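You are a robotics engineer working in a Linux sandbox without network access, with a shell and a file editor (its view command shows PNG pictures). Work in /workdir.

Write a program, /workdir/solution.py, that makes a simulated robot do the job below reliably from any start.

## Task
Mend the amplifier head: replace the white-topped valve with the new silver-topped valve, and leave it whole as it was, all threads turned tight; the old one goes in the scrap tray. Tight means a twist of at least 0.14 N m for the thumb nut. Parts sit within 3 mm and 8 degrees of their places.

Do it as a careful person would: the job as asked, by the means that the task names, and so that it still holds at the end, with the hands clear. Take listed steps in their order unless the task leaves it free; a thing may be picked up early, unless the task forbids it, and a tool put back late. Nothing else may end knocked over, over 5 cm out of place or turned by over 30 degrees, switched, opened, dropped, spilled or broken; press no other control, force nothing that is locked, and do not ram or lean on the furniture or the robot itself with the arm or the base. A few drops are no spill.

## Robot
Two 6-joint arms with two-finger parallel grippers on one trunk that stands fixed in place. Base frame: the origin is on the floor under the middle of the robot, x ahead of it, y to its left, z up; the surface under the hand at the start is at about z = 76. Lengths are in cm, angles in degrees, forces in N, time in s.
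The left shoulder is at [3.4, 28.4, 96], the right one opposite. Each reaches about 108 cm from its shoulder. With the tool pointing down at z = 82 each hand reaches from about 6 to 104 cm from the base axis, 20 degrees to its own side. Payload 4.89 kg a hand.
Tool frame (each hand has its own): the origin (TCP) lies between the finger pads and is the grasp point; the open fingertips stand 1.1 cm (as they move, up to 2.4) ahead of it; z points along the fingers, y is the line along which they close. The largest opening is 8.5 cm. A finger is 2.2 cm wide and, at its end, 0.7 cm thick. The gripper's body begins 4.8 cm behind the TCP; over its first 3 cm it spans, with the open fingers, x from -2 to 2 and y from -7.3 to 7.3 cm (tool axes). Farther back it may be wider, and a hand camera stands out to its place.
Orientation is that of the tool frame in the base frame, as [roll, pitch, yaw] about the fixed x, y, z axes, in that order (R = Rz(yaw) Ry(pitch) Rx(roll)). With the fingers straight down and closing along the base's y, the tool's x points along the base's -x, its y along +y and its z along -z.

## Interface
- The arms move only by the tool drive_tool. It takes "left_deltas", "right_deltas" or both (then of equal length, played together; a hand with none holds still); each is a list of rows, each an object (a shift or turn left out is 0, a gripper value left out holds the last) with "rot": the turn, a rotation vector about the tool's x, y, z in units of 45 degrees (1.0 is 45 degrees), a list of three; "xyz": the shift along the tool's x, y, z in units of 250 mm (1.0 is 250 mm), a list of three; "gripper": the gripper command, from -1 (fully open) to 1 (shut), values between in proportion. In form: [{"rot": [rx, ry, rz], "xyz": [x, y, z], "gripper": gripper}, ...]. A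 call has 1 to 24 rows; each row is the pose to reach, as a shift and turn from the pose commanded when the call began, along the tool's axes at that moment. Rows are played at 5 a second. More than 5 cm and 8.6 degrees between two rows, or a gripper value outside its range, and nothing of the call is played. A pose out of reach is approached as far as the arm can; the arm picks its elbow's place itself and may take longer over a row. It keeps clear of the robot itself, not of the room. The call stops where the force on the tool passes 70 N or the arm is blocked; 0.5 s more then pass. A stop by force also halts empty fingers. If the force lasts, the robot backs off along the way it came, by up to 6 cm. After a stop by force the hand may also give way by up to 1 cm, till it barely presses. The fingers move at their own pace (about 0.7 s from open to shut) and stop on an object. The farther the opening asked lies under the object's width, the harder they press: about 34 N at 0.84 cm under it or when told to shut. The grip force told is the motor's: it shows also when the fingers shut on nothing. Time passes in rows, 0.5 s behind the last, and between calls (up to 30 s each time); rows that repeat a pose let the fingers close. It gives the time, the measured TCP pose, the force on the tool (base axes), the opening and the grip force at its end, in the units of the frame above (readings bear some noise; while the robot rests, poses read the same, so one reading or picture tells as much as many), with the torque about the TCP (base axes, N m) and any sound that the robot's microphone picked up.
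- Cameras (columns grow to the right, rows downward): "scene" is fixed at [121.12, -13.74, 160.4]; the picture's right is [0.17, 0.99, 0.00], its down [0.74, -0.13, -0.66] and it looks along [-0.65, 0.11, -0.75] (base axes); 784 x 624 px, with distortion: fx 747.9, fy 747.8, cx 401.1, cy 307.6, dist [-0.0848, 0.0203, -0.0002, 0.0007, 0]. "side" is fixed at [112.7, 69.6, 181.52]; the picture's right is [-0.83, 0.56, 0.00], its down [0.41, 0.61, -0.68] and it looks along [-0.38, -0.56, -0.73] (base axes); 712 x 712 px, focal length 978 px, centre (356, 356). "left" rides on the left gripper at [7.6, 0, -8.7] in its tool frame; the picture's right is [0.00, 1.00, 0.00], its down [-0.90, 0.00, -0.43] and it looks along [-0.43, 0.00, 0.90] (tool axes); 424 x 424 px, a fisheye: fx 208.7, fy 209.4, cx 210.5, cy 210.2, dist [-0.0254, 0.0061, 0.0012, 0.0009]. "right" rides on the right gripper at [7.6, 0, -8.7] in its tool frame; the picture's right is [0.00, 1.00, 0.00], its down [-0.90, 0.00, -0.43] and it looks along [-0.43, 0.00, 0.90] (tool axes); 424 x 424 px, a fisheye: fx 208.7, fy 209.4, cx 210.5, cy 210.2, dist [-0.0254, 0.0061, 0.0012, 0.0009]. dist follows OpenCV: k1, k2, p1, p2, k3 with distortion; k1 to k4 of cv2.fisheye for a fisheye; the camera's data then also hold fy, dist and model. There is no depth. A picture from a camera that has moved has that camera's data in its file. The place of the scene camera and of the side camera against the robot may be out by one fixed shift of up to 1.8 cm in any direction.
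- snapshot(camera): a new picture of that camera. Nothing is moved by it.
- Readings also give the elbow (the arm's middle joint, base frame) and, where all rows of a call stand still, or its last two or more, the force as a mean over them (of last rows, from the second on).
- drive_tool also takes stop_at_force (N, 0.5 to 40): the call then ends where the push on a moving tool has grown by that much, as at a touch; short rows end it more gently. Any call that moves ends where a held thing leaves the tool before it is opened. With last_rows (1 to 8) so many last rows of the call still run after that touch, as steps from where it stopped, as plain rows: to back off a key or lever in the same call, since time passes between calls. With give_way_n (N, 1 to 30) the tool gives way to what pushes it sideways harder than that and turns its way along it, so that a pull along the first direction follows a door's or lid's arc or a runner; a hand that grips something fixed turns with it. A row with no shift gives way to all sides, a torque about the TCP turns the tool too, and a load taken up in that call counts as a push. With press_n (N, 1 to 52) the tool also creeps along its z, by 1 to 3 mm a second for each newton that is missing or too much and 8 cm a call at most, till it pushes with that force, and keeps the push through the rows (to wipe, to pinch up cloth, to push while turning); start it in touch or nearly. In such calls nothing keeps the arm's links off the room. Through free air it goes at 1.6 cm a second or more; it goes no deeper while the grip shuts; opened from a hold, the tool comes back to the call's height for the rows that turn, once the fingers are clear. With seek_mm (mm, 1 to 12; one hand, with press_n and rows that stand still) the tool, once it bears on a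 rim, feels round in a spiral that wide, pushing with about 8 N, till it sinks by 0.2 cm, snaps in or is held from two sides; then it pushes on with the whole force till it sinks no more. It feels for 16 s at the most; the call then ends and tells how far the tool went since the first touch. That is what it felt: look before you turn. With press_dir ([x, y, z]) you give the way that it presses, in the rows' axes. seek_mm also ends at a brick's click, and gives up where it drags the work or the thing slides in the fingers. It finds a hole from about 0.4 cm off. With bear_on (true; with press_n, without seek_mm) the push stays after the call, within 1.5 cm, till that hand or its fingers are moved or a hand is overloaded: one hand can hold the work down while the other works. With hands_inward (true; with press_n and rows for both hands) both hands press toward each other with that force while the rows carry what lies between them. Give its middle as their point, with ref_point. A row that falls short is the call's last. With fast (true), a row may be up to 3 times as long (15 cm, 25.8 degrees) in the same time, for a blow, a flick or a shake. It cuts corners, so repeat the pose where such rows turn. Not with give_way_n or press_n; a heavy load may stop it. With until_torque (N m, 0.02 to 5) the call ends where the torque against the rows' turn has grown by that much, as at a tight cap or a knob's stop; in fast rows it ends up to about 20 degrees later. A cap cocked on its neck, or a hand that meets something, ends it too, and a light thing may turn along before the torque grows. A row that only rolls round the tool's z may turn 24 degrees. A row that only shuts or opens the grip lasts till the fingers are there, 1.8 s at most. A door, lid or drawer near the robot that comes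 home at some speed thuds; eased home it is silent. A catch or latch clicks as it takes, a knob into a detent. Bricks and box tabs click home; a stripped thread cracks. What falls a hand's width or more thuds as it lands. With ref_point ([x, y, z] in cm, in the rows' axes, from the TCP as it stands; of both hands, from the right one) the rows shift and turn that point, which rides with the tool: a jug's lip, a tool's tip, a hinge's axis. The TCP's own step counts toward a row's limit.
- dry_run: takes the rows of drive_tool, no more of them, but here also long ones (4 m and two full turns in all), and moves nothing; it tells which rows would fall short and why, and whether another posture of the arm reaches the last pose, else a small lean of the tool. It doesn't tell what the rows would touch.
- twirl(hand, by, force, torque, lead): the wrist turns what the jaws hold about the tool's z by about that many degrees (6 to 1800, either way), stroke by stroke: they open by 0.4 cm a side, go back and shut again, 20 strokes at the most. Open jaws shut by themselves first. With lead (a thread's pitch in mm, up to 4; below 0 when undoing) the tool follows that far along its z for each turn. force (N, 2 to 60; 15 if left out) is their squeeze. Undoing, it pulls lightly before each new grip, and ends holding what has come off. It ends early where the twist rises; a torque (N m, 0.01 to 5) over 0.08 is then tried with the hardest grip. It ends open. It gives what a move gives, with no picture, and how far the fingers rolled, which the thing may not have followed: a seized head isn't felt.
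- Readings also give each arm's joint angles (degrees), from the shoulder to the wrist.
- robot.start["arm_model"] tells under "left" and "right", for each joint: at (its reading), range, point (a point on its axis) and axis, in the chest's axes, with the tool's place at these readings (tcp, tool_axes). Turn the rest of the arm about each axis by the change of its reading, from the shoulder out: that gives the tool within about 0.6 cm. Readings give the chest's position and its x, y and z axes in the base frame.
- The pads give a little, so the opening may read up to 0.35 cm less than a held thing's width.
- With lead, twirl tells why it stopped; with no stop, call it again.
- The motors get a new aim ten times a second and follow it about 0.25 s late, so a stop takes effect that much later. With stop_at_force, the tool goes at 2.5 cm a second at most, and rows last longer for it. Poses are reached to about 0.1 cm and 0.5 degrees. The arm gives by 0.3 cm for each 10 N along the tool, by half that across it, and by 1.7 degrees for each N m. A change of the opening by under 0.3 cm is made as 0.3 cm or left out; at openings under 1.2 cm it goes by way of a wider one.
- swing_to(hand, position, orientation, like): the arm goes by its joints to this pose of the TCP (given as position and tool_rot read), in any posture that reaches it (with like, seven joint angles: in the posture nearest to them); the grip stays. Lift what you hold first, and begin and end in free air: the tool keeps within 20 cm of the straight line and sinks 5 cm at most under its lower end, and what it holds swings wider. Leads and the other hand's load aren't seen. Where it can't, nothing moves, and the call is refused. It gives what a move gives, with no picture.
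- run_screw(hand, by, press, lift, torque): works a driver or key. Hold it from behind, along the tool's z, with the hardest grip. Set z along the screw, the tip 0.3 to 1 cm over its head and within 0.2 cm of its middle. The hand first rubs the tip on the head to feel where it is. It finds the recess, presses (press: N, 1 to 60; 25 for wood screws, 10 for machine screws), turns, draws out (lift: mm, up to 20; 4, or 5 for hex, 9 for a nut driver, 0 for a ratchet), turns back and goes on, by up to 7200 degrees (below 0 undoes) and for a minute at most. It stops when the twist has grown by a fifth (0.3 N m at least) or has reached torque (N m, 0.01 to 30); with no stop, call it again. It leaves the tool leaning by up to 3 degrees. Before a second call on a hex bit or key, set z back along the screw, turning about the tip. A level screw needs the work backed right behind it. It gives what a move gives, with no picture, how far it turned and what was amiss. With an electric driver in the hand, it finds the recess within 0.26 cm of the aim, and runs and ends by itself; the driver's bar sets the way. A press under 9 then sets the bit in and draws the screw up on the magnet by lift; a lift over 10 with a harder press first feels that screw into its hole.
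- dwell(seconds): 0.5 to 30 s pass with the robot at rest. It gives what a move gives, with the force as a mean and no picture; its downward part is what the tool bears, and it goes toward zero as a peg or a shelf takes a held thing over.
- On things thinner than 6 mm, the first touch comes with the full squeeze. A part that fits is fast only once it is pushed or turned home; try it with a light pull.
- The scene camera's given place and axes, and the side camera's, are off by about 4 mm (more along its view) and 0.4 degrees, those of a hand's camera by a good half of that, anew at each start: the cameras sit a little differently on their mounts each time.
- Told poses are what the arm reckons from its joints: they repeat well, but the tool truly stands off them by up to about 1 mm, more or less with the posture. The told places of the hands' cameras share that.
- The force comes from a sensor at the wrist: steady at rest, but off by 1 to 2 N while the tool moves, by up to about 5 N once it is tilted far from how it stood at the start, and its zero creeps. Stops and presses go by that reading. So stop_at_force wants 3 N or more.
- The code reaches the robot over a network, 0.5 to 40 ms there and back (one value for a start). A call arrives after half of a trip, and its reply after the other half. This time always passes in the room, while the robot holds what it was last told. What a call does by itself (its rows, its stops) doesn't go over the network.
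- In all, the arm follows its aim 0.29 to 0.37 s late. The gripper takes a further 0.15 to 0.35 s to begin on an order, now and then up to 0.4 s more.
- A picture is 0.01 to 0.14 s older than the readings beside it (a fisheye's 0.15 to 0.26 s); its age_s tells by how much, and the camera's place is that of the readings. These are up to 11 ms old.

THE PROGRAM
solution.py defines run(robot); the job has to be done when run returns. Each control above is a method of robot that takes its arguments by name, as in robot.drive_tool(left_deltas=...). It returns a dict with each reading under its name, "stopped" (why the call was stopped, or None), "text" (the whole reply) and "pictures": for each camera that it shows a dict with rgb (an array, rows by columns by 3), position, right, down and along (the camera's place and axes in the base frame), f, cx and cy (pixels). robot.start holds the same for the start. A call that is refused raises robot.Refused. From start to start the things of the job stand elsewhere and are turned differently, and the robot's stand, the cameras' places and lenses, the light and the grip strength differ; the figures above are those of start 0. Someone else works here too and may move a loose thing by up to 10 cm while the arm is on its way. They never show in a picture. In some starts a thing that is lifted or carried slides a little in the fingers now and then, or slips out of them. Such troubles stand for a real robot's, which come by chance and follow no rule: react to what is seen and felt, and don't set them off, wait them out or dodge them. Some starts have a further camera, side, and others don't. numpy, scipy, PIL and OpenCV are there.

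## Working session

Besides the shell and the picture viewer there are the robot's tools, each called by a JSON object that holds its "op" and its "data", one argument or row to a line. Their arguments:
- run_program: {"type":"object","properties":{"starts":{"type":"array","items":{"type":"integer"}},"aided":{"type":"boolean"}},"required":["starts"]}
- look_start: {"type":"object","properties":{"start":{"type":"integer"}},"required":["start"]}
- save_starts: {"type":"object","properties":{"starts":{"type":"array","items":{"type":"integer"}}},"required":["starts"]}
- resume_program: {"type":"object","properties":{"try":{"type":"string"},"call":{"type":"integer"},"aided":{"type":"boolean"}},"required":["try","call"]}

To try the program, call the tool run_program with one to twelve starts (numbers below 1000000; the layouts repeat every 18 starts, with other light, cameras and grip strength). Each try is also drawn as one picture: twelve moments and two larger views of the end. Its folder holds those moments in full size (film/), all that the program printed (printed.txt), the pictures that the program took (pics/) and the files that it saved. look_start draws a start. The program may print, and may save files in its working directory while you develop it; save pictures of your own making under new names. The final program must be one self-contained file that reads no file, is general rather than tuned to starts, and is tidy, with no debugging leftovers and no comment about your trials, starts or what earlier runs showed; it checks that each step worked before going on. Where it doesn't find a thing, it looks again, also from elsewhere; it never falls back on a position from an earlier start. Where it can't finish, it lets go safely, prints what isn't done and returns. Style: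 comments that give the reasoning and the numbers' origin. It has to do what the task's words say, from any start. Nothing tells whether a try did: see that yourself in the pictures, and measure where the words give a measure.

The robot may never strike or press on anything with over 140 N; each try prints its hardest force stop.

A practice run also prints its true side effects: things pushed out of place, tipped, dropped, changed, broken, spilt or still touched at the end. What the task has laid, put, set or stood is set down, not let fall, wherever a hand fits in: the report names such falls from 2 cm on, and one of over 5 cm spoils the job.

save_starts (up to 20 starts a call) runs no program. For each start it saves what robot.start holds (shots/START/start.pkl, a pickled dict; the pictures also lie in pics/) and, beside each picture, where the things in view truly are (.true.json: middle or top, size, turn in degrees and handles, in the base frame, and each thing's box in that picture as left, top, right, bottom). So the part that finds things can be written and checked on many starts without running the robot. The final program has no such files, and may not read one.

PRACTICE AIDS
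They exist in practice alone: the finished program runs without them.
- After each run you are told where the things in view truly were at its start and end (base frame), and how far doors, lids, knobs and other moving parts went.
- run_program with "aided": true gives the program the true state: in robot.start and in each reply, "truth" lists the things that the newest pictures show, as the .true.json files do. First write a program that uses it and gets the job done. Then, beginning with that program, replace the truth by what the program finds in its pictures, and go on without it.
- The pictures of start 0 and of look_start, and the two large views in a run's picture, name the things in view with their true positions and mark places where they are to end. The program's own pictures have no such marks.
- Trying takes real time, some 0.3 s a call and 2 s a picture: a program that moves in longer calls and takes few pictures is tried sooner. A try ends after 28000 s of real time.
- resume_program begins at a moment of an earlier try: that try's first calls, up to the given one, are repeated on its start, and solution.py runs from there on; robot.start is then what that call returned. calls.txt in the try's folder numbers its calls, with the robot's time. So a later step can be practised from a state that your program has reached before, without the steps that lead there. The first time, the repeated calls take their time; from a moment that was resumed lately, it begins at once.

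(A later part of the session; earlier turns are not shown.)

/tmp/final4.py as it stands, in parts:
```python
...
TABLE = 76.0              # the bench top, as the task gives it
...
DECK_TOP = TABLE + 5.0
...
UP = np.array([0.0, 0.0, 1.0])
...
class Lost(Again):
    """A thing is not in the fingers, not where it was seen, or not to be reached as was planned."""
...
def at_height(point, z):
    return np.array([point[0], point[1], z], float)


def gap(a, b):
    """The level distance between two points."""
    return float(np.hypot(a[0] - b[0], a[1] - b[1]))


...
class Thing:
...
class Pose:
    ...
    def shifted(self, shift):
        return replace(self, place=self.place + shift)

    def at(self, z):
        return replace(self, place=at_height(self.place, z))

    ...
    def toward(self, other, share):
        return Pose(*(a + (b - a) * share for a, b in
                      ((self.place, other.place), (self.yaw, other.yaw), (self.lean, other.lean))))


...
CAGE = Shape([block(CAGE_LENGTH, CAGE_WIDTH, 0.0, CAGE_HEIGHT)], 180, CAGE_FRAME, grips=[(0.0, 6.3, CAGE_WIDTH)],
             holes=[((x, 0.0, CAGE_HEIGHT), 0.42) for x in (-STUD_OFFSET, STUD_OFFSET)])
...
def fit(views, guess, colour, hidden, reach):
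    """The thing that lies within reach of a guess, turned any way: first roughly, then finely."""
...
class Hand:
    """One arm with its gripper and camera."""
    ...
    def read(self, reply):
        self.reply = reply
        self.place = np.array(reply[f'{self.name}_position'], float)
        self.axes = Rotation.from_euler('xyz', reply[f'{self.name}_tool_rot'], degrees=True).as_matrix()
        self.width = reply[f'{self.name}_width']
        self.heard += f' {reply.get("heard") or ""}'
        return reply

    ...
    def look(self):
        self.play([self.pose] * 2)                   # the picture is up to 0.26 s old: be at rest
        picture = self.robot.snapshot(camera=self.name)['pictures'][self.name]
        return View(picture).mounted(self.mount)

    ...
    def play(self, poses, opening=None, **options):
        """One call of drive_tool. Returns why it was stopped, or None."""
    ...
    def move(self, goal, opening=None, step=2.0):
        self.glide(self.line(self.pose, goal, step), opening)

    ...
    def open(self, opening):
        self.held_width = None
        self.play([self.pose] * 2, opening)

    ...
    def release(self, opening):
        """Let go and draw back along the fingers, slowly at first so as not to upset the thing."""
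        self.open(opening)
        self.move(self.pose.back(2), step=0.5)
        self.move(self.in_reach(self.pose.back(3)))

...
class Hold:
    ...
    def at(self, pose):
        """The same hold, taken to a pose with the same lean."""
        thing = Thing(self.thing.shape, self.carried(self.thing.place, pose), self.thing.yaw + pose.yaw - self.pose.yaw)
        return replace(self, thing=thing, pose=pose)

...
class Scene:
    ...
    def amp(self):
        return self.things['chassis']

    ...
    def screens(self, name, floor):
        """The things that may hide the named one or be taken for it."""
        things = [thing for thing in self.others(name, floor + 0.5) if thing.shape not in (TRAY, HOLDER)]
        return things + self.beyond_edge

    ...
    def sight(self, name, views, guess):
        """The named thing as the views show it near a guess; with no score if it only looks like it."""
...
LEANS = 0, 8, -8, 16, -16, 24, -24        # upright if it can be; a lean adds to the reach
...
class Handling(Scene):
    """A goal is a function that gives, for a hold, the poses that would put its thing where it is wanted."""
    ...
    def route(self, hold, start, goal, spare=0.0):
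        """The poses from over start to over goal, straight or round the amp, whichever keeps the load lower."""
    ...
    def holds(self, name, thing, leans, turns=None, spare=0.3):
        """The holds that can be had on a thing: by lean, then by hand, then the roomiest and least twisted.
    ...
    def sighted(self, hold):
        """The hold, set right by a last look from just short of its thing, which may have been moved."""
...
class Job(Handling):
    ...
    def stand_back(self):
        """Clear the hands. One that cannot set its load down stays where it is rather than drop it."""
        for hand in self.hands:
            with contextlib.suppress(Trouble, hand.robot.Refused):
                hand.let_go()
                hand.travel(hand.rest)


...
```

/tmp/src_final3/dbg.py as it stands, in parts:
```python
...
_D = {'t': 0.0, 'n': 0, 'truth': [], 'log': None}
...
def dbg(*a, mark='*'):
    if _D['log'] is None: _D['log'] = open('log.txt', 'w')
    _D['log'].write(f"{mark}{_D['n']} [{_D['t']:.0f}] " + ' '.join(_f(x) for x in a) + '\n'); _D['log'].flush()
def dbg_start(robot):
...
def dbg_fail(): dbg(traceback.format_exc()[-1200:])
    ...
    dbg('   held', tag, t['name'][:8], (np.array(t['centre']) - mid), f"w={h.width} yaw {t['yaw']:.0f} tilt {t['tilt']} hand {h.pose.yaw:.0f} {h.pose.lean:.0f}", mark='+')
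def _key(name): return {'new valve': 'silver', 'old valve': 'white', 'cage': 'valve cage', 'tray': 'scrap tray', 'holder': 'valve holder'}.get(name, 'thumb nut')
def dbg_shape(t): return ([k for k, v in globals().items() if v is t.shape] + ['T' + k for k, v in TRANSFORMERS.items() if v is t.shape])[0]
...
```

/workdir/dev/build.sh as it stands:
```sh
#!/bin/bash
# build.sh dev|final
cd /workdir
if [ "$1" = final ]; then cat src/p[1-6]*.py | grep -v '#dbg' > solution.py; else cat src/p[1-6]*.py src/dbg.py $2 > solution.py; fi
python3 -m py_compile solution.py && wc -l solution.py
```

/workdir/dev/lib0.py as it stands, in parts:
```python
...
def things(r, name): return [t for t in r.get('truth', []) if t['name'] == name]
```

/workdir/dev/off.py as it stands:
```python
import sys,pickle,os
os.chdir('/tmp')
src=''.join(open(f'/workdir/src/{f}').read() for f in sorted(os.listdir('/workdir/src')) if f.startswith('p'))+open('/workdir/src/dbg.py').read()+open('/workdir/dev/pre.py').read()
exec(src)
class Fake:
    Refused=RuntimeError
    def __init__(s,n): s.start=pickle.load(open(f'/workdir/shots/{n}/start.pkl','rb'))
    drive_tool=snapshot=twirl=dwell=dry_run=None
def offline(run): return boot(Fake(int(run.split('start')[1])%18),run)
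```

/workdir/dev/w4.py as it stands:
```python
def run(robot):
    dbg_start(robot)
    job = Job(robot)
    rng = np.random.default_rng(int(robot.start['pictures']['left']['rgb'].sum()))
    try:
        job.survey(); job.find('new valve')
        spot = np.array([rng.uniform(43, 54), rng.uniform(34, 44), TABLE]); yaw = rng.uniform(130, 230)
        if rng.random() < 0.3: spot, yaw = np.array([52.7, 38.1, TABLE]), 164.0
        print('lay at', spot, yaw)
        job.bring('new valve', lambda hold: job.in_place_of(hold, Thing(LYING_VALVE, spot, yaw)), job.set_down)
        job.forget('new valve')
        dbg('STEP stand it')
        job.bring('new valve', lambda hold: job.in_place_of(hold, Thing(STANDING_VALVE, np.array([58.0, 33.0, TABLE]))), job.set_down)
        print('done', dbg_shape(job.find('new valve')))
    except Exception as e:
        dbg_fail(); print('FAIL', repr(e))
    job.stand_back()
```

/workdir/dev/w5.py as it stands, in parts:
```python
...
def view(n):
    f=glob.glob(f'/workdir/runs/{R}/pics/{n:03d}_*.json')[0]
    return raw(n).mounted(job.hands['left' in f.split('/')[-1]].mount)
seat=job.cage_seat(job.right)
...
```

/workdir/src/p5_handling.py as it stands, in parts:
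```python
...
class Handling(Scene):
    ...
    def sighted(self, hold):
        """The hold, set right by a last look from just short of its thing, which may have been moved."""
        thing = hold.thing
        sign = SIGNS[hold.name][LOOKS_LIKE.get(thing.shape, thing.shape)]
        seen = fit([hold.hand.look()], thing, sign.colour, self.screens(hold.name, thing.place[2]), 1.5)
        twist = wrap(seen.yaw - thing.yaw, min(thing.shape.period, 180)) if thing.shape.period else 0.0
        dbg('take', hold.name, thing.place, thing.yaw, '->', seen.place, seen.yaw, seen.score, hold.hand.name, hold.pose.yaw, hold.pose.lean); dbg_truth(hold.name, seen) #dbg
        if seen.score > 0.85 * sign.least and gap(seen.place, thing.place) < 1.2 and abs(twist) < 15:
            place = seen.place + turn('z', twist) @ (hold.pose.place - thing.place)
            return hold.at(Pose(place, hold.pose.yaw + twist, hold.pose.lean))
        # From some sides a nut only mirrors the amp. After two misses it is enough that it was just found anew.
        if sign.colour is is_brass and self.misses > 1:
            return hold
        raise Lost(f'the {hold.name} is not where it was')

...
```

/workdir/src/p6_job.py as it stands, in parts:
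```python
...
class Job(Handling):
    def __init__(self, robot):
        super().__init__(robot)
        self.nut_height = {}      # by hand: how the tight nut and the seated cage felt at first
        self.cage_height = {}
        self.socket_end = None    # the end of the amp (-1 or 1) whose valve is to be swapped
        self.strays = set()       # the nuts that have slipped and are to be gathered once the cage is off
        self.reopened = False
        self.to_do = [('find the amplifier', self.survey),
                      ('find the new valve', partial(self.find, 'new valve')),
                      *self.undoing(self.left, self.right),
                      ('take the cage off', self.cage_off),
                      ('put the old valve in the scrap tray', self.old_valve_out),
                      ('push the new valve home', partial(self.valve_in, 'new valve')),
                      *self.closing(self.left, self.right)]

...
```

View /tmp/s227.png

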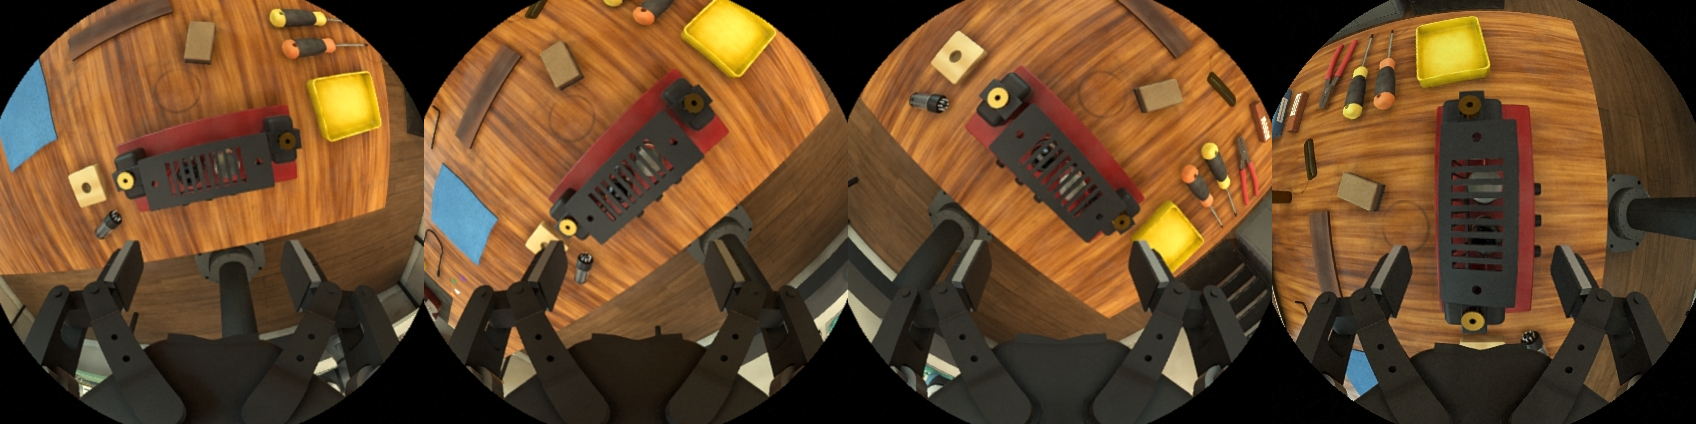

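```bash
cd /workdir; cp -r src /tmp/src_final4; grep -n "def sighted" -A18 src/p5*.py; python3 - <<'E'
import glob,re
def sub(pat, old, new):
    f=glob.glob(f'src/{pat}*.py')[0]; s=open(f).read(); assert s.count(old)==1,(old,s.count(old)); open(f,'w').write(s.replace(old,new))
sub('p5','''        seen = fit([hold.hand.look()], thing, sign.colour, self.screens(hold.name, thing.place[2]), 1.5)
''','''        view, hidden = hold.hand.look(), self.screens(hold.name, thing.place[2])
        # A cage that has slipped back onto the amp may be perched on the studs' tips; its size tells how high.
        rises = (0.0, 0.7, 1.4, 2.1) if thing.shape is CAGE and thing.place[2] > TABLE + 1.0 else (0.0,)
        fits = (fit([view], replace(thing, place=thing.place + UP * rise), sign.colour, hidden, 1.5) for rise in rises)
        seen = max(fits, key=lambda fitted: fitted.score)
        dbg('last look', seen.place, thing.place, seen.score, self.misses) #dbg
''')
sub('p5','''        if seen.score > 0.85 * sign.least and gap(seen.place, thing.place) < 1.2 and abs(twist) < 15:
''','''        slack = 1.2 if self.misses < 3 else 2.5      # one that is seen elsewhere time and again lies aslant
        if seen.score > 0.85 * sign.least and gap(seen.place, thing.place) < slack and abs(twist) < 15:
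''')
E
cat > dev/w6.py <<'E'
exec(open('/workdir/dev/w5.py').read().split("if __name__")[0])
t=job.sight('cage',[view(237),view(241)],Thing(CAGE,at_height(seat.place,DECK_TOP)))
job.things['cage']=t
hold=next(h for h in job.holds('cage',t,LEANS) if h.hand is job.left)
for n in (247,266,286):
    Hand.look=lambda s:view(n)
    job.misses=1
    h=job.sighted(hold); print(hold.pose,h.pose,h.thing.place)
E
python3 dev/w6.py
cat > dev/w7.py <<'E'

def run(robot):
    dbg_start(robot)
    job = Job(robot)
    rng = np.random.default_rng(int(robot.start['pictures']['left']['rgb'].sum()))
    state = {'drops': 0, 'armed': True}
    carry = Handling.carry
    def drop(hand):
        state['drops'] += 1
        dbg('DROP at', hand.place)
        try: hand.play([hand.pose] * 2, 8.5)
        except Lost: pass
        hand.held_width = None
        hand.play([hand.pose] * 6)
        robot.snapshot(camera='scene')
        dbg('  lies', [(np.array(t['centre']), t['yaw'], t['tilt']) for t in _D['truth'] if t['name'].startswith('valve cage')], job.amp.place)
        hand.release(8.5)
        raise Lost('dropped for practice')
    def dropping(self, hold, goal):
        hand = hold.hand
        if hold.name != 'cage' or state['drops'] >= 4 or _D['t'] > 760: return carry(self, hold, goal)
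        over = gap(hold.thing.place, self.amp.place) < 2.5 and hold.thing.shape is CAGE
        if over:
            self.things.pop('cage', None)
            way = self.route(hold, hand.pose, goal)
            rise = way[0].place[2] - hand.pose.place[2]
            hand.move(hand.pose.toward(way[0], 1.5 / max(rise, 1.5)), step=0.4)
            p = hand.pose.toward(way[0], rng.uniform(0.1, 1.0))
            p = replace(p.shifted(np.r_[rng.uniform(-0.6, 0.6), rng.uniform(-0.3, 0.3), 0]), yaw=p.yaw + rng.uniform(-3, 3))
            hand.move(p)
            self.last_seen['cage'] = hold.at(hand.pose).thing
            drop(hand)
        return carry(self, hold, goal)
    Handling.carry = dropping
    try:
        for words, step in job.to_do[:5]:
            if words != 'find the new valve': dbg('STEP', words); step()
        print('done', state, 'cage at', job.things['cage'].place)
    except Exception as e:
        dbg_fail(); print('FAIL', repr(e), state)
    job.stand_back()
E
dev/build.sh dev dev/w7.py
```

```text
137:    def sighted(self, hold):
138-        """The hold, set right by a last look from just short of its thing, which may have been moved."""
139-        thing = hold.thing
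140-        sign = SIGNS[hold.name][LOOKS_LIKE.get(thing.shape, thing.shape)]
141-        seen = fit([hold.hand.look()], thing, sign.colour, self.screens(hold.name, thing.place[2]), 1.5)
142-        twist = wrap(seen.yaw - thing.yaw, min(thing.shape.period, 180)) if thing.shape.period else 0.0
143-        dbg('take', hold.name, thing.place, thing.yaw, '->', seen.place, seen.yaw, seen.score, hold.hand.name, hold.pose.yaw, hold.pose.lean); dbg_truth(hold.name, seen) #dbg
144-        if seen.score > 0.85 * sign.least and gap(seen.place, thing.place) < 1.2 and abs(twist) < 15:
145-            place = seen.place + turn('z', twist) @ (hold.pose.place - thing.place)
146-            return hold.at(Pose(place, hold.pose.yaw + twist, hold.pose.lean))
147-        # From some sides a nut only mirrors the amp. After two misses it is enough that it was just found anew.
148-        if sign.colour is is_brass and self.misses > 1:
149-            return hold
150-        raise Lost(f'the {hold.name} is not where it was')
151-
152-    def take(self, hold):
153-        """Grip a thing. Returns the hold that was really had."""
154-        hand, seated = self.use(hold.hand), hold.thing.seated
155-        self.misses += 1
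[-0.08  0.1   0.09 -0.12 -0.03 -0.25] [[ 83.44 -10.51  90.1 ]
 [ 83.44   0.3   90.09]]
[ 0.1  -0.25  0.46 -0.23  0.08  0.06] [[ 83.58 -10.47  90.15]
 [ 83.56   0.33  90.13]]
1877 solution.py
Traceback (most recent call last):
  File "/workdir/dev/w6.py", line 8, in <module>
    h=job.sighted(hold); print(hold.pose,h.pose,h.thing.place)
  File "<string>", line 1228, in sighted
  File "<string>", line 1807, in dbg_truth
KeyError: 'robot'
```

```bash
cd /workdir; sed -i '1a _D["robot"]=Fake(11)' dev/w6.py; python3 dev/w6.py
```

```text
[-0.08  0.1   0.09 -0.12 -0.03 -0.25] [[ 83.44 -10.51  90.1 ]
 [ 83.44   0.3   90.09]]
[ 0.1  -0.25  0.46 -0.23  0.08  0.06] [[ 83.58 -10.47  90.15]
 [ 83.56   0.33  90.13]]
Pose(place=array([83.86, -4.56, 88.4 ]), yaw=89.48895252123474, lean=24) Pose(place=array([84.18, -4.55, 89.8 ]), yaw=89.11722830310462, lean=24) [84.18 -5.04 82.4 ]
Pose(place=array([83.86, -4.56, 88.4 ]), yaw=89.48895252123474, lean=24) Pose(place=array([84.24, -4.56, 89.8 ]), yaw=89.1019460596144, lean=24) [84.23 -5.05 82.4 ]
Pose(place=array([83.86, -4.56, 88.4 ]), yaw=89.48895252123474, lean=24) Pose(place=array([84.24, -4.54, 89.8 ]), yaw=89.1169508434832, lean=24) [84.23 -5.03 82.4 ]
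```

{"op": "run_program", "data": {
  "starts": [0,1,2,3,4,6,10,11,12,13,14,17],
  "aided": true
}}

```text
start 0: the program ran to its end; ended at 668 s after 286 calls; force stops 0; side effects: none; picture: runs/086_start0/film.png
truly, at the start (base frame, cm): valve cage middle [73.5, 0.0, 85.0], turned -90.0 degrees; silver-topped valve middle [73.5, 2.2, 84.2], turned -90.0 degrees; silver-topped valve middle [75.7, 27.7, 77.5], turned -65.0 degrees; thumb nut middle [73.5, 5.4, 89.5], turned -90.0 degrees; thumb nut middle [73.5, -5.4, 89.5], turned -90.0 degrees; white-topped valve middle [73.5, -2.2, 84.2], turned -90.0 degrees; scrap top [73.6, -27.0, 76.4], turned -98.0 degrees; scrap tray middle [73.6, -27.0, 77.4], turned -98.0 degrees; valve holder middle [74.7, 22.4, 77.0], turned -80.0 degrees; amp head middle [72.8, 0.0, 83.1], turned -90.0 degrees; cross screwdriver middle [90.0, -26.0, 77.5], turned -82.0 degrees
truly, at the end (base frame, cm): valve cage middle [74.4, 0.6, 86.3], turned -87.0 degrees; silver-topped valve middle [73.5, 2.2, 84.2], turned -90.0 degrees; silver-topped valve middle [75.7, 27.7, 77.5], turned -65.0 degrees; thumb nut middle [74.7, 10.2, 86.7], turned -35.0 degrees; thumb nut middle [74.9, -10.2, 85.7], turned -67.0 degrees; white-topped valve middle [73.5, -2.2, 84.2], turned -90.0 degrees; scrap top [73.6, -27.0, 76.4], turned -98.0 degrees
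FAIL Stuck('the cage lies where the fingers do not fit') {'drops': 4, 'armed': True}

start 1: the program ran to its end; ended at 871 s after 399 calls; force stops 0; side effects: none; picture: runs/086_start1/film.png
truly, at the start (base frame, cm): valve cage middle [83.5, 5.0, 85.0], turned -90.0 degrees; silver-topped valve middle [83.5, 7.2, 84.2], turned -90.0 degrees; silver-topped valve middle [70.3, 24.6, 77.6], turned -163.0 degrees; thumb nut middle [83.5, 10.4, 89.5], turned -90.0 degrees; thumb nut middle [83.5, -0.4, 89.5], turned -90.0 degrees; white-topped valve middle [83.5, 2.8, 84.2], turned -90.0 degrees; scrap top [83.7, -19.8, 76.4], turned -55.0 degrees
truly, at the end (base frame, cm): valve cage middle [82.1, 5.5, 85.9], turned -90.0 degrees; silver-topped valve middle [83.2, 7.4, 84.4], turned -75.0 degrees; silver-topped valve middle [70.3, 24.6, 77.6], turned -163.0 degrees; thumb nut middle [84.8, 15.1, 86.7], turned -36.0 degrees; thumb nut middle [84.8, -5.1, 85.7], turned -67.0 degrees; white-topped valve middle [83.3, 3.1, 84.5], turned -74.0 degrees; scrap top [83.7, -19.8, 76.4], turned -55.0 degrees
FAIL Stuck('the cage lies where the fingers do not fit') {'drops': 4, 'armed': True}

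start 2: the program ran to its end; ended at 637 s after 282 calls; force stops 0; side effects: none; picture: runs/086_start2/film.png
truly, at the start (base frame, cm): valve cage middle [78.5, -5.0, 85.0], turned -90.0 degrees; silver-topped valve middle [78.5, -2.8, 84.2], turned -90.0 degrees; silver-topped valve middle [73.7, 17.5, 77.5], turned -52.0 degrees; thumb nut middle [78.5, 0.4, 89.5], turned -90.0 degrees; thumb nut middle [78.5, -10.4, 89.5], turned -90.0 degrees; white-topped valve middle [78.5, -7.2, 84.2], turned -90.0 degrees; scrap top [79.1, -32.6, 76.4], turned -128.0 degrees; valve holder middle [67.4, 20.8, 77.0], turned -76.0 degrees; scrap tray middle [79.1, -32.6, 77.4], turned -128.0 degrees; cross screwdriver middle [95.0, -31.0, 77.5], turned -82.0 degrees
truly, at the end (base frame, cm): valve cage middle [77.4, -5.3, 86.3], turned -85.0 degrees; silver-topped valve middle [78.5, -2.8, 84.2], turned -90.0 degrees; silver-topped valve middle [73.7, 17.5, 77.5], turned -52.0 degrees; thumb nut middle [79.7, 5.1, 86.7], turned -23.0 degrees; thumb nut middle [79.8, -15.2, 85.7], turned -69.0 degrees; white-topped valve middle [78.5, -7.2, 84.2], turned -90.0 degrees; scrap top [79.1, -32.6, 76.4], turned -128.0 degrees
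FAIL Stuck('the cage lies where the fingers do not fit') {'drops': 4, 'armed': True}

start 3: the program ran to its end; ended at 603 s after 261 calls; force stops 0; side effects: none; picture: runs/086_start3/film.png
truly, at the start (base frame, cm): valve cage middle [68.5, -5.0, 85.0], turned -90.0 degrees; silver-topped valve middle [68.5, -2.8, 84.2], turned -90.0 degrees; silver-topped valve middle [69.5, 27.1, 77.6], turned 137.0 degrees; thumb nut middle [68.5, 0.4, 89.5], turned -90.0 degrees; thumb nut middle [68.5, -10.4, 89.5], turned -90.0 degrees; white-topped valve middle [68.5, -7.2, 84.2], turned -90.0 degrees; scrap top [71.0, -32.5, 76.4], turned -73.0 degrees; scrap tray middle [71.0, -32.5, 77.4], turned -73.0 degrees; valve holder middle [69.0, 18.5, 77.0], turned -90.0 degrees; cross screwdriver middle [85.0, -31.0, 77.5], turned -82.0 degrees; amp head middle [67.8, -5.0, 83.1], turned -90.0 degrees; flat screwdriver middle [90.5, -31.0, 77.5], turned -86.0 degrees
truly, at the end (base frame, cm): valve cage middle [69.4, -4.4, 86.3], turned -87.0 degrees; silver-topped valve middle [68.5, -2.8, 84.2], turned -90.0 degrees; silver-topped valve middle [69.5, 27.1, 77.6], turned 137.0 degrees; thumb nut middle [69.8, 5.1, 86.7], turned -34.0 degrees; thumb nut middle [69.8, -15.1, 85.7], turned -81.0 degrees; white-topped valve middle [68.5, -7.2, 84.2], turned -90.0 degrees; scrap top [71.0, -32.5, 76.4], turned -73.0 degrees; scrap tray middle [71.0, -32.5, 77.4], turned -73.0 degrees
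FAIL Stuck('the cage lies where the fingers do not fit') {'drops': 3, 'armed': True}

start 4: the program ran to its end; ended at 534 s after 228 calls; force stops 0; side effects: none; picture: runs/086_start4/film.png
truly, at the start (base frame, cm): valve cage middle [53.5, 0.0, 85.0], turned -90.0 degrees; silver-topped valve middle [53.5, 2.2, 84.2], turned -90.0 degrees; silver-topped valve middle [58.0, 30.4, 77.6], turned -127.0 degrees; thumb nut middle [53.5, 5.4, 89.5], turned -90.0 degrees; thumb nut middle [53.5, -5.4, 89.5], turned -90.0 degrees; white-topped valve middle [53.5, -2.2, 84.2], turned -90.0 degrees; scrap top [48.2, -28.1, 76.4], turned -63.0 degrees; valve holder middle [54.0, 23.5, 77.0], turned -90.0 degrees; amp head middle [52.8, 0.0, 83.1], turned -90.0 degrees; scrap tray middle [48.2, -28.1, 77.4], turned -63.0 degrees; cross screwdriver middle [70.0, -26.0, 77.5], turned -82.0 degrees; buffing cloth middle [75.3, 37.8, 76.3], its own corners [[64.6, 47.5, 76.3], [65.4, 27.8, 76.3], [85.3, 28.5, 76.3], [84.5, 48.2, 76.3]], 100% lying open
truly, at the end (base frame, cm): valve cage middle [52.3, 0.1, 86.2], turned -96.0 degrees; silver-topped valve middle [53.5, 2.2, 84.2], turned -90.0 degrees; silver-topped valve middle [58.0, 30.4, 77.6], turned -127.0 degrees; thumb nut middle [54.9, 10.2, 86.7], turned -21.0 degrees; thumb nut middle [54.8, -10.2, 85.7], turned -82.0 degrees; white-topped valve middle [53.5, -2.2, 84.2], turned -90.0 degrees; scrap top [48.2, -28.1, 76.4], turned -63.0 degrees; scrap tray middle [48.2, -28.1, 77.4], turned -63.0 degrees; valve holder middle [54.0, 23.5, 77.0], turned -90.0 degrees; guitar pick middle [68.1, 60.8, 76.1], turned 60.0 degrees; buffing cloth middle [75.3, 37.8, 76.3], its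 own corners [[64.6, 47.5, 76.3], [65.4, 27.8, 76.3], [85.3, 28.5, 76.3], [84.5, 48.2, 76.3]], 100% lying open; cross screwdriver middle [70.0, -26.0, 77.5], turned -82.0 degrees
FAIL Stuck('the cage lies where the fingers do not fit') {'drops': 2, 'armed': True}

start 6: the program ran to its end; ended at 512 s after 228 calls; force stops 0; side effects: none; picture: runs/086_start6/film.png
truly, at the start (base frame, cm): valve cage middle [63.5, 0.0, 85.0], turned -90.0 degrees; silver-topped valve middle [63.5, 2.2, 84.2], turned -90.0 degrees; silver-topped valve middle [70.0, 29.0, 77.6], turned -145.0 degrees; thumb nut middle [63.5, 5.4, 89.5], turned -90.0 degrees; thumb nut middle [63.5, -5.4, 89.5], turned -90.0 degrees; white-topped valve middle [63.5, -2.2, 84.2], turned -90.0 degrees; scrap top [55.8, -26.4, 76.4], turned -74.0 degrees; valve holder middle [64.0, 23.5, 77.0], turned -90.0 degrees; scrap tray middle [55.8, -26.4, 77.4], turned -74.0 degrees; amp head middle [62.8, 0.0, 83.1], turned -90.0 degrees; cross screwdriver middle [80.0, -26.0, 77.5], turned -82.0 degrees; flat screwdriver middle [85.5, -26.0, 77.5], turned -86.0 degrees
truly, at the end (base frame, cm): valve cage middle [62.7, 0.5, 85.9], turned -90.0 degrees; silver-topped valve middle [63.5, 2.2, 84.2], turned -90.0 degrees; silver-topped valve middle [70.0, 29.0, 77.6], turned -145.0 degrees; thumb nut middle [64.8, 10.2, 86.7], turned 22.0 degrees; thumb nut middle [64.8, -10.2, 85.7], turned -22.0 degrees; white-topped valve middle [63.5, -2.2, 84.3], turned -87.0 degrees; scrap top [55.8, -26.4, 76.4], turned -74.0 degrees; scrap tray middle [55.8, -26.4, 77.4], turned -74.0 degrees; valve holder middle [64.0, 23.5, 77.0], turned -90.0 degrees
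FAIL Stuck('the cage lies where the fingers do not fit') {'drops': 2, 'armed': True}

start 10: the program ran to its end; ended at 650 s after 283 calls; force stops 0; side effects: none; picture: runs/086_start10/film.png
truly, at the start (base frame, cm): valve cage middle [78.5, 5.0, 85.0], turned -90.0 degrees; silver-topped valve middle [78.5, 7.2, 84.2], turned -90.0 degrees; silver-topped valve middle [80.9, 25.4, 77.5], turned -171.0 degrees; thumb nut middle [78.5, 10.4, 89.5], turned -90.0 degrees; thumb nut middle [78.5, -0.4, 89.5], turned -90.0 degrees; white-topped valve middle [78.5, 2.8, 84.2], turned -90.0 degrees; scrap top [75.5, -22.1, 76.4], turned -87.0 degrees; scrap tray middle [75.5, -22.1, 77.4], turned -87.0 degrees; amp head middle [77.8, 5.0, 83.1], turned -90.0 degrees
truly, at the end (base frame, cm): valve cage middle [79.3, 5.6, 85.9], turned -90.0 degrees; silver-topped valve middle [78.6, 7.2, 84.2], turned -90.0 degrees; silver-topped valve middle [80.9, 25.4, 77.5], turned -171.0 degrees; thumb nut middle [79.8, 15.1, 86.7], turned -35.0 degrees; thumb nut middle [79.8, -5.2, 85.7], turned -81.0 degrees; white-topped valve middle [78.5, 2.8, 84.2], turned -90.0 degrees; scrap top [75.5, -22.1, 76.4], turned -87.0 degrees
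FAIL Stuck('the cage lies where the fingers do not fit') {'drops': 4, 'armed': True}

start 11: the program ran to its end; ended at 592 s after 256 calls; force stops 0; side effects: none; picture: runs/086_start11/film.png
truly, at the start (base frame, cm): valve cage middle [83.5, -5.0, 85.0], turned -90.0 degrees; silver-topped valve middle [83.5, -2.8, 84.2], turned -90.0 degrees; silver-topped valve middle [75.3, 17.6, 77.5], turned -165.0 degrees; thumb nut middle [83.5, 0.4, 89.5], turned -90.0 degrees; thumb nut middle [83.5, -10.4, 89.5], turned -90.0 degrees; white-topped valve middle [83.5, -7.2, 84.2], turned -90.0 degrees; scrap top [88.7, -31.6, 76.4], turned -81.0 degrees; amp head middle [82.8, -5.0, 83.1], turned -90.0 degrees
truly, at the end (base frame, cm): valve cage middle [82.5, -5.2, 86.4], turned -87.0 degrees; silver-topped valve middle [83.5, -2.8, 84.2], turned -90.0 degrees; silver-topped valve middle [75.3, 17.6, 77.5], turned -165.0 degrees; thumb nut middle [84.8, 5.2, 86.7], turned -34.0 degrees; thumb nut middle [84.8, -15.3, 85.7], turned -158.0 degrees; white-topped valve middle [83.5, -7.2, 84.2], turned -90.0 degrees; scrap top [88.7, -31.6, 76.4], turned -81.0 degrees
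FAIL Stuck('the cage lies where the fingers do not fit') {'drops': 3, 'armed': True}

start 12: the program ran to its end; ended at 551 s after 230 calls; force stops 0; side effects: none; picture: runs/086_start12/film.png
truly, at the start (base frame, cm): valve cage middle [68.5, 10.0, 85.0], turned -90.0 degrees; silver-topped valve middle [68.5, 12.2, 84.2], turned -90.0 degrees; silver-topped valve middle [70.5, 42.0, 77.6], turned 136.0 degrees; thumb nut middle [68.5, 15.4, 89.5], turned -90.0 degrees; thumb nut middle [68.5, 4.6, 89.5], turned -90.0 degrees; white-topped valve middle [68.5, 7.8, 84.2], turned -90.0 degrees; scrap top [62.7, -17.8, 76.4], turned -62.0 degrees; scrap tray middle [62.7, -17.8, 77.4], turned -62.0 degrees; amp head middle [67.8, 10.0, 83.1], turned -90.0 degrees; cross screwdriver middle [85.0, -16.0, 77.5], turned -82.0 degrees; valve holder middle [69.0, 33.5, 77.0], turned -90.0 degrees
truly, at the end (base frame, cm): valve cage middle [69.7, 9.9, 86.2], turned -96.0 degrees; silver-topped valve middle [68.5, 12.2, 84.2], turned -90.0 degrees; silver-topped valve middle [70.5, 42.0, 77.6], turned 136.0 degrees; thumb nut middle [69.8, 20.2, 86.7], turned -35.0 degrees; thumb nut middle [69.8, -0.2, 85.7], turned -66.0 degrees; white-topped valve middle [68.5, 7.8, 84.2], turned -90.0 degrees; scrap top [62.7, -17.8, 76.4], turned -62.0 degrees; valve holder middle [69.0, 33.5, 77.0], turned -90.0 degrees
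FAIL Stuck('the cage lies where the fingers do not fit') {'drops': 2, 'armed': True}

start 13: the program ran to its end; ended at 640 s after 298 calls; force stops 0; side effects: none; picture: runs/086_start13/film.png
truly, at the start (base frame, cm): valve cage middle [68.5, 5.0, 85.0], turned -90.0 degrees; silver-topped valve middle [68.5, 7.2, 84.2], turned -90.0 degrees; silver-topped valve middle [64.1, 37.6, 77.6], turned 127.0 degrees; thumb nut middle [68.5, 10.4, 89.5], turned -90.0 degrees; thumb nut middle [68.5, -0.4, 89.5], turned -90.0 degrees; white-topped valve middle [68.5, 2.8, 84.2], turned -90.0 degrees; scrap top [64.7, -19.4, 76.4], turned -60.0 degrees; valve holder middle [68.5, 28.4, 77.0], turned -85.0 degrees; scrap tray middle [64.7, -19.4, 77.4], turned -60.0 degrees; amp head middle [67.8, 5.0, 83.1], turned -90.0 degrees
truly, at the end (base frame, cm): valve cage middle [83.2, 12.2, 80.0], turned -120.0 degrees; silver-topped valve middle [68.5, 7.2, 84.3], turned -77.0 degrees; silver-topped valve middle [64.1, 37.6, 77.6], turned 127.0 degrees; thumb nut middle [69.8, 15.1, 86.7], turned -23.0 degrees; thumb nut middle [69.8, -5.1, 85.7], turned -157.0 degrees; white-topped valve middle [68.5, 2.8, 84.3], turned -85.0 degrees; scrap top [64.7, -19.4, 76.4], turned -60.0 degrees; valve holder middle [68.5, 28.4, 77.0], turned -85.0 degrees
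done {'drops': 4, 'armed': True} cage at [83. 12. 76.]

start 14: the program ran to its end; ended at 699 s after 289 calls; force stops 0; side effects: none; picture: runs/086_start14/film.png
truly, at the start (base frame, cm): valve cage middle [83.5, 0.0, 85.0], turned -90.0 degrees; silver-topped valve middle [83.5, 2.2, 84.2], turned -90.0 degrees; silver-topped valve middle [85.0, 30.1, 77.6], turned 66.0 degrees; thumb nut middle [83.5, 5.4, 89.5], turned -90.0 degrees; thumb nut middle [83.5, -5.4, 89.5], turned -90.0 degrees; white-topped valve middle [83.5, -2.2, 84.2], turned -90.0 degrees; scrap top [79.6, -27.9, 76.4], turned -80.0 degrees
truly, at the end (base frame, cm): valve cage middle [84.3, -0.1, 85.9], turned -90.0 degrees; silver-topped valve middle [83.5, 2.2, 84.2], turned -90.0 degrees; silver-topped valve middle [85.0, 30.1, 77.6], turned 66.0 degrees; thumb nut middle [84.9, 10.2, 86.7], turned -36.0 degrees; thumb nut middle [84.8, -10.2, 85.7], turned -68.0 degrees; white-topped valve middle [83.6, -2.2, 84.2], turned -90.0 degrees; scrap top [79.6, -27.9, 76.4], turned -80.0 degrees
FAIL Stuck('the cage lies where the fingers do not fit') {'drops': 4, 'armed': True}

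start 17: the program ran to its end; ended at 836 s after 358 calls; force stops 0; side effects: none; picture: runs/086_start17/film.png
truly, at the start (base frame, cm): valve cage middle [63.5, -5.0, 85.0], turned -90.0 degrees; silver-topped valve middle [63.5, -2.8, 84.2], turned -90.0 degrees; silver-topped valve middle [63.2, 25.4, 77.6], turned -51.0 degrees; thumb nut middle [63.5, 0.4, 89.5], turned -90.0 degrees; thumb nut middle [63.5, -10.4, 89.5], turned -90.0 degrees; white-topped valve middle [63.5, -7.2, 84.2], turned -90.0 degrees; scrap top [66.3, -33.7, 76.4], turned -77.0 degrees; valve holder middle [64.0, 18.5, 77.0], turned -90.0 degrees; scrap tray middle [66.3, -33.7, 77.4], turned -77.0 degrees; amp head middle [62.8, -5.0, 83.1], turned -90.0 degrees
truly, at the end (base frame, cm): valve cage middle [76.0, 0.6, 80.0], turned -119.0 degrees; silver-topped valve middle [64.6, -3.4, 82.6], turned 64.0 degrees; silver-topped valve middle [63.2, 25.4, 77.6], turned -51.0 degrees; thumb nut middle [64.8, 5.2, 86.7], turned -36.0 degrees; thumb nut middle [64.8, -15.2, 85.7], turned -81.0 degrees; white-topped valve middle [66.7, -9.1, 82.6], turned -132.0 degrees; scrap top [66.3, -33.7, 76.4], turned -77.0 degrees; scrap tray middle [66.3, -33.7, 77.4], turned -77.0 degrees
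done {'drops': 4, 'armed': True} cage at [77.  0. 76.]
```

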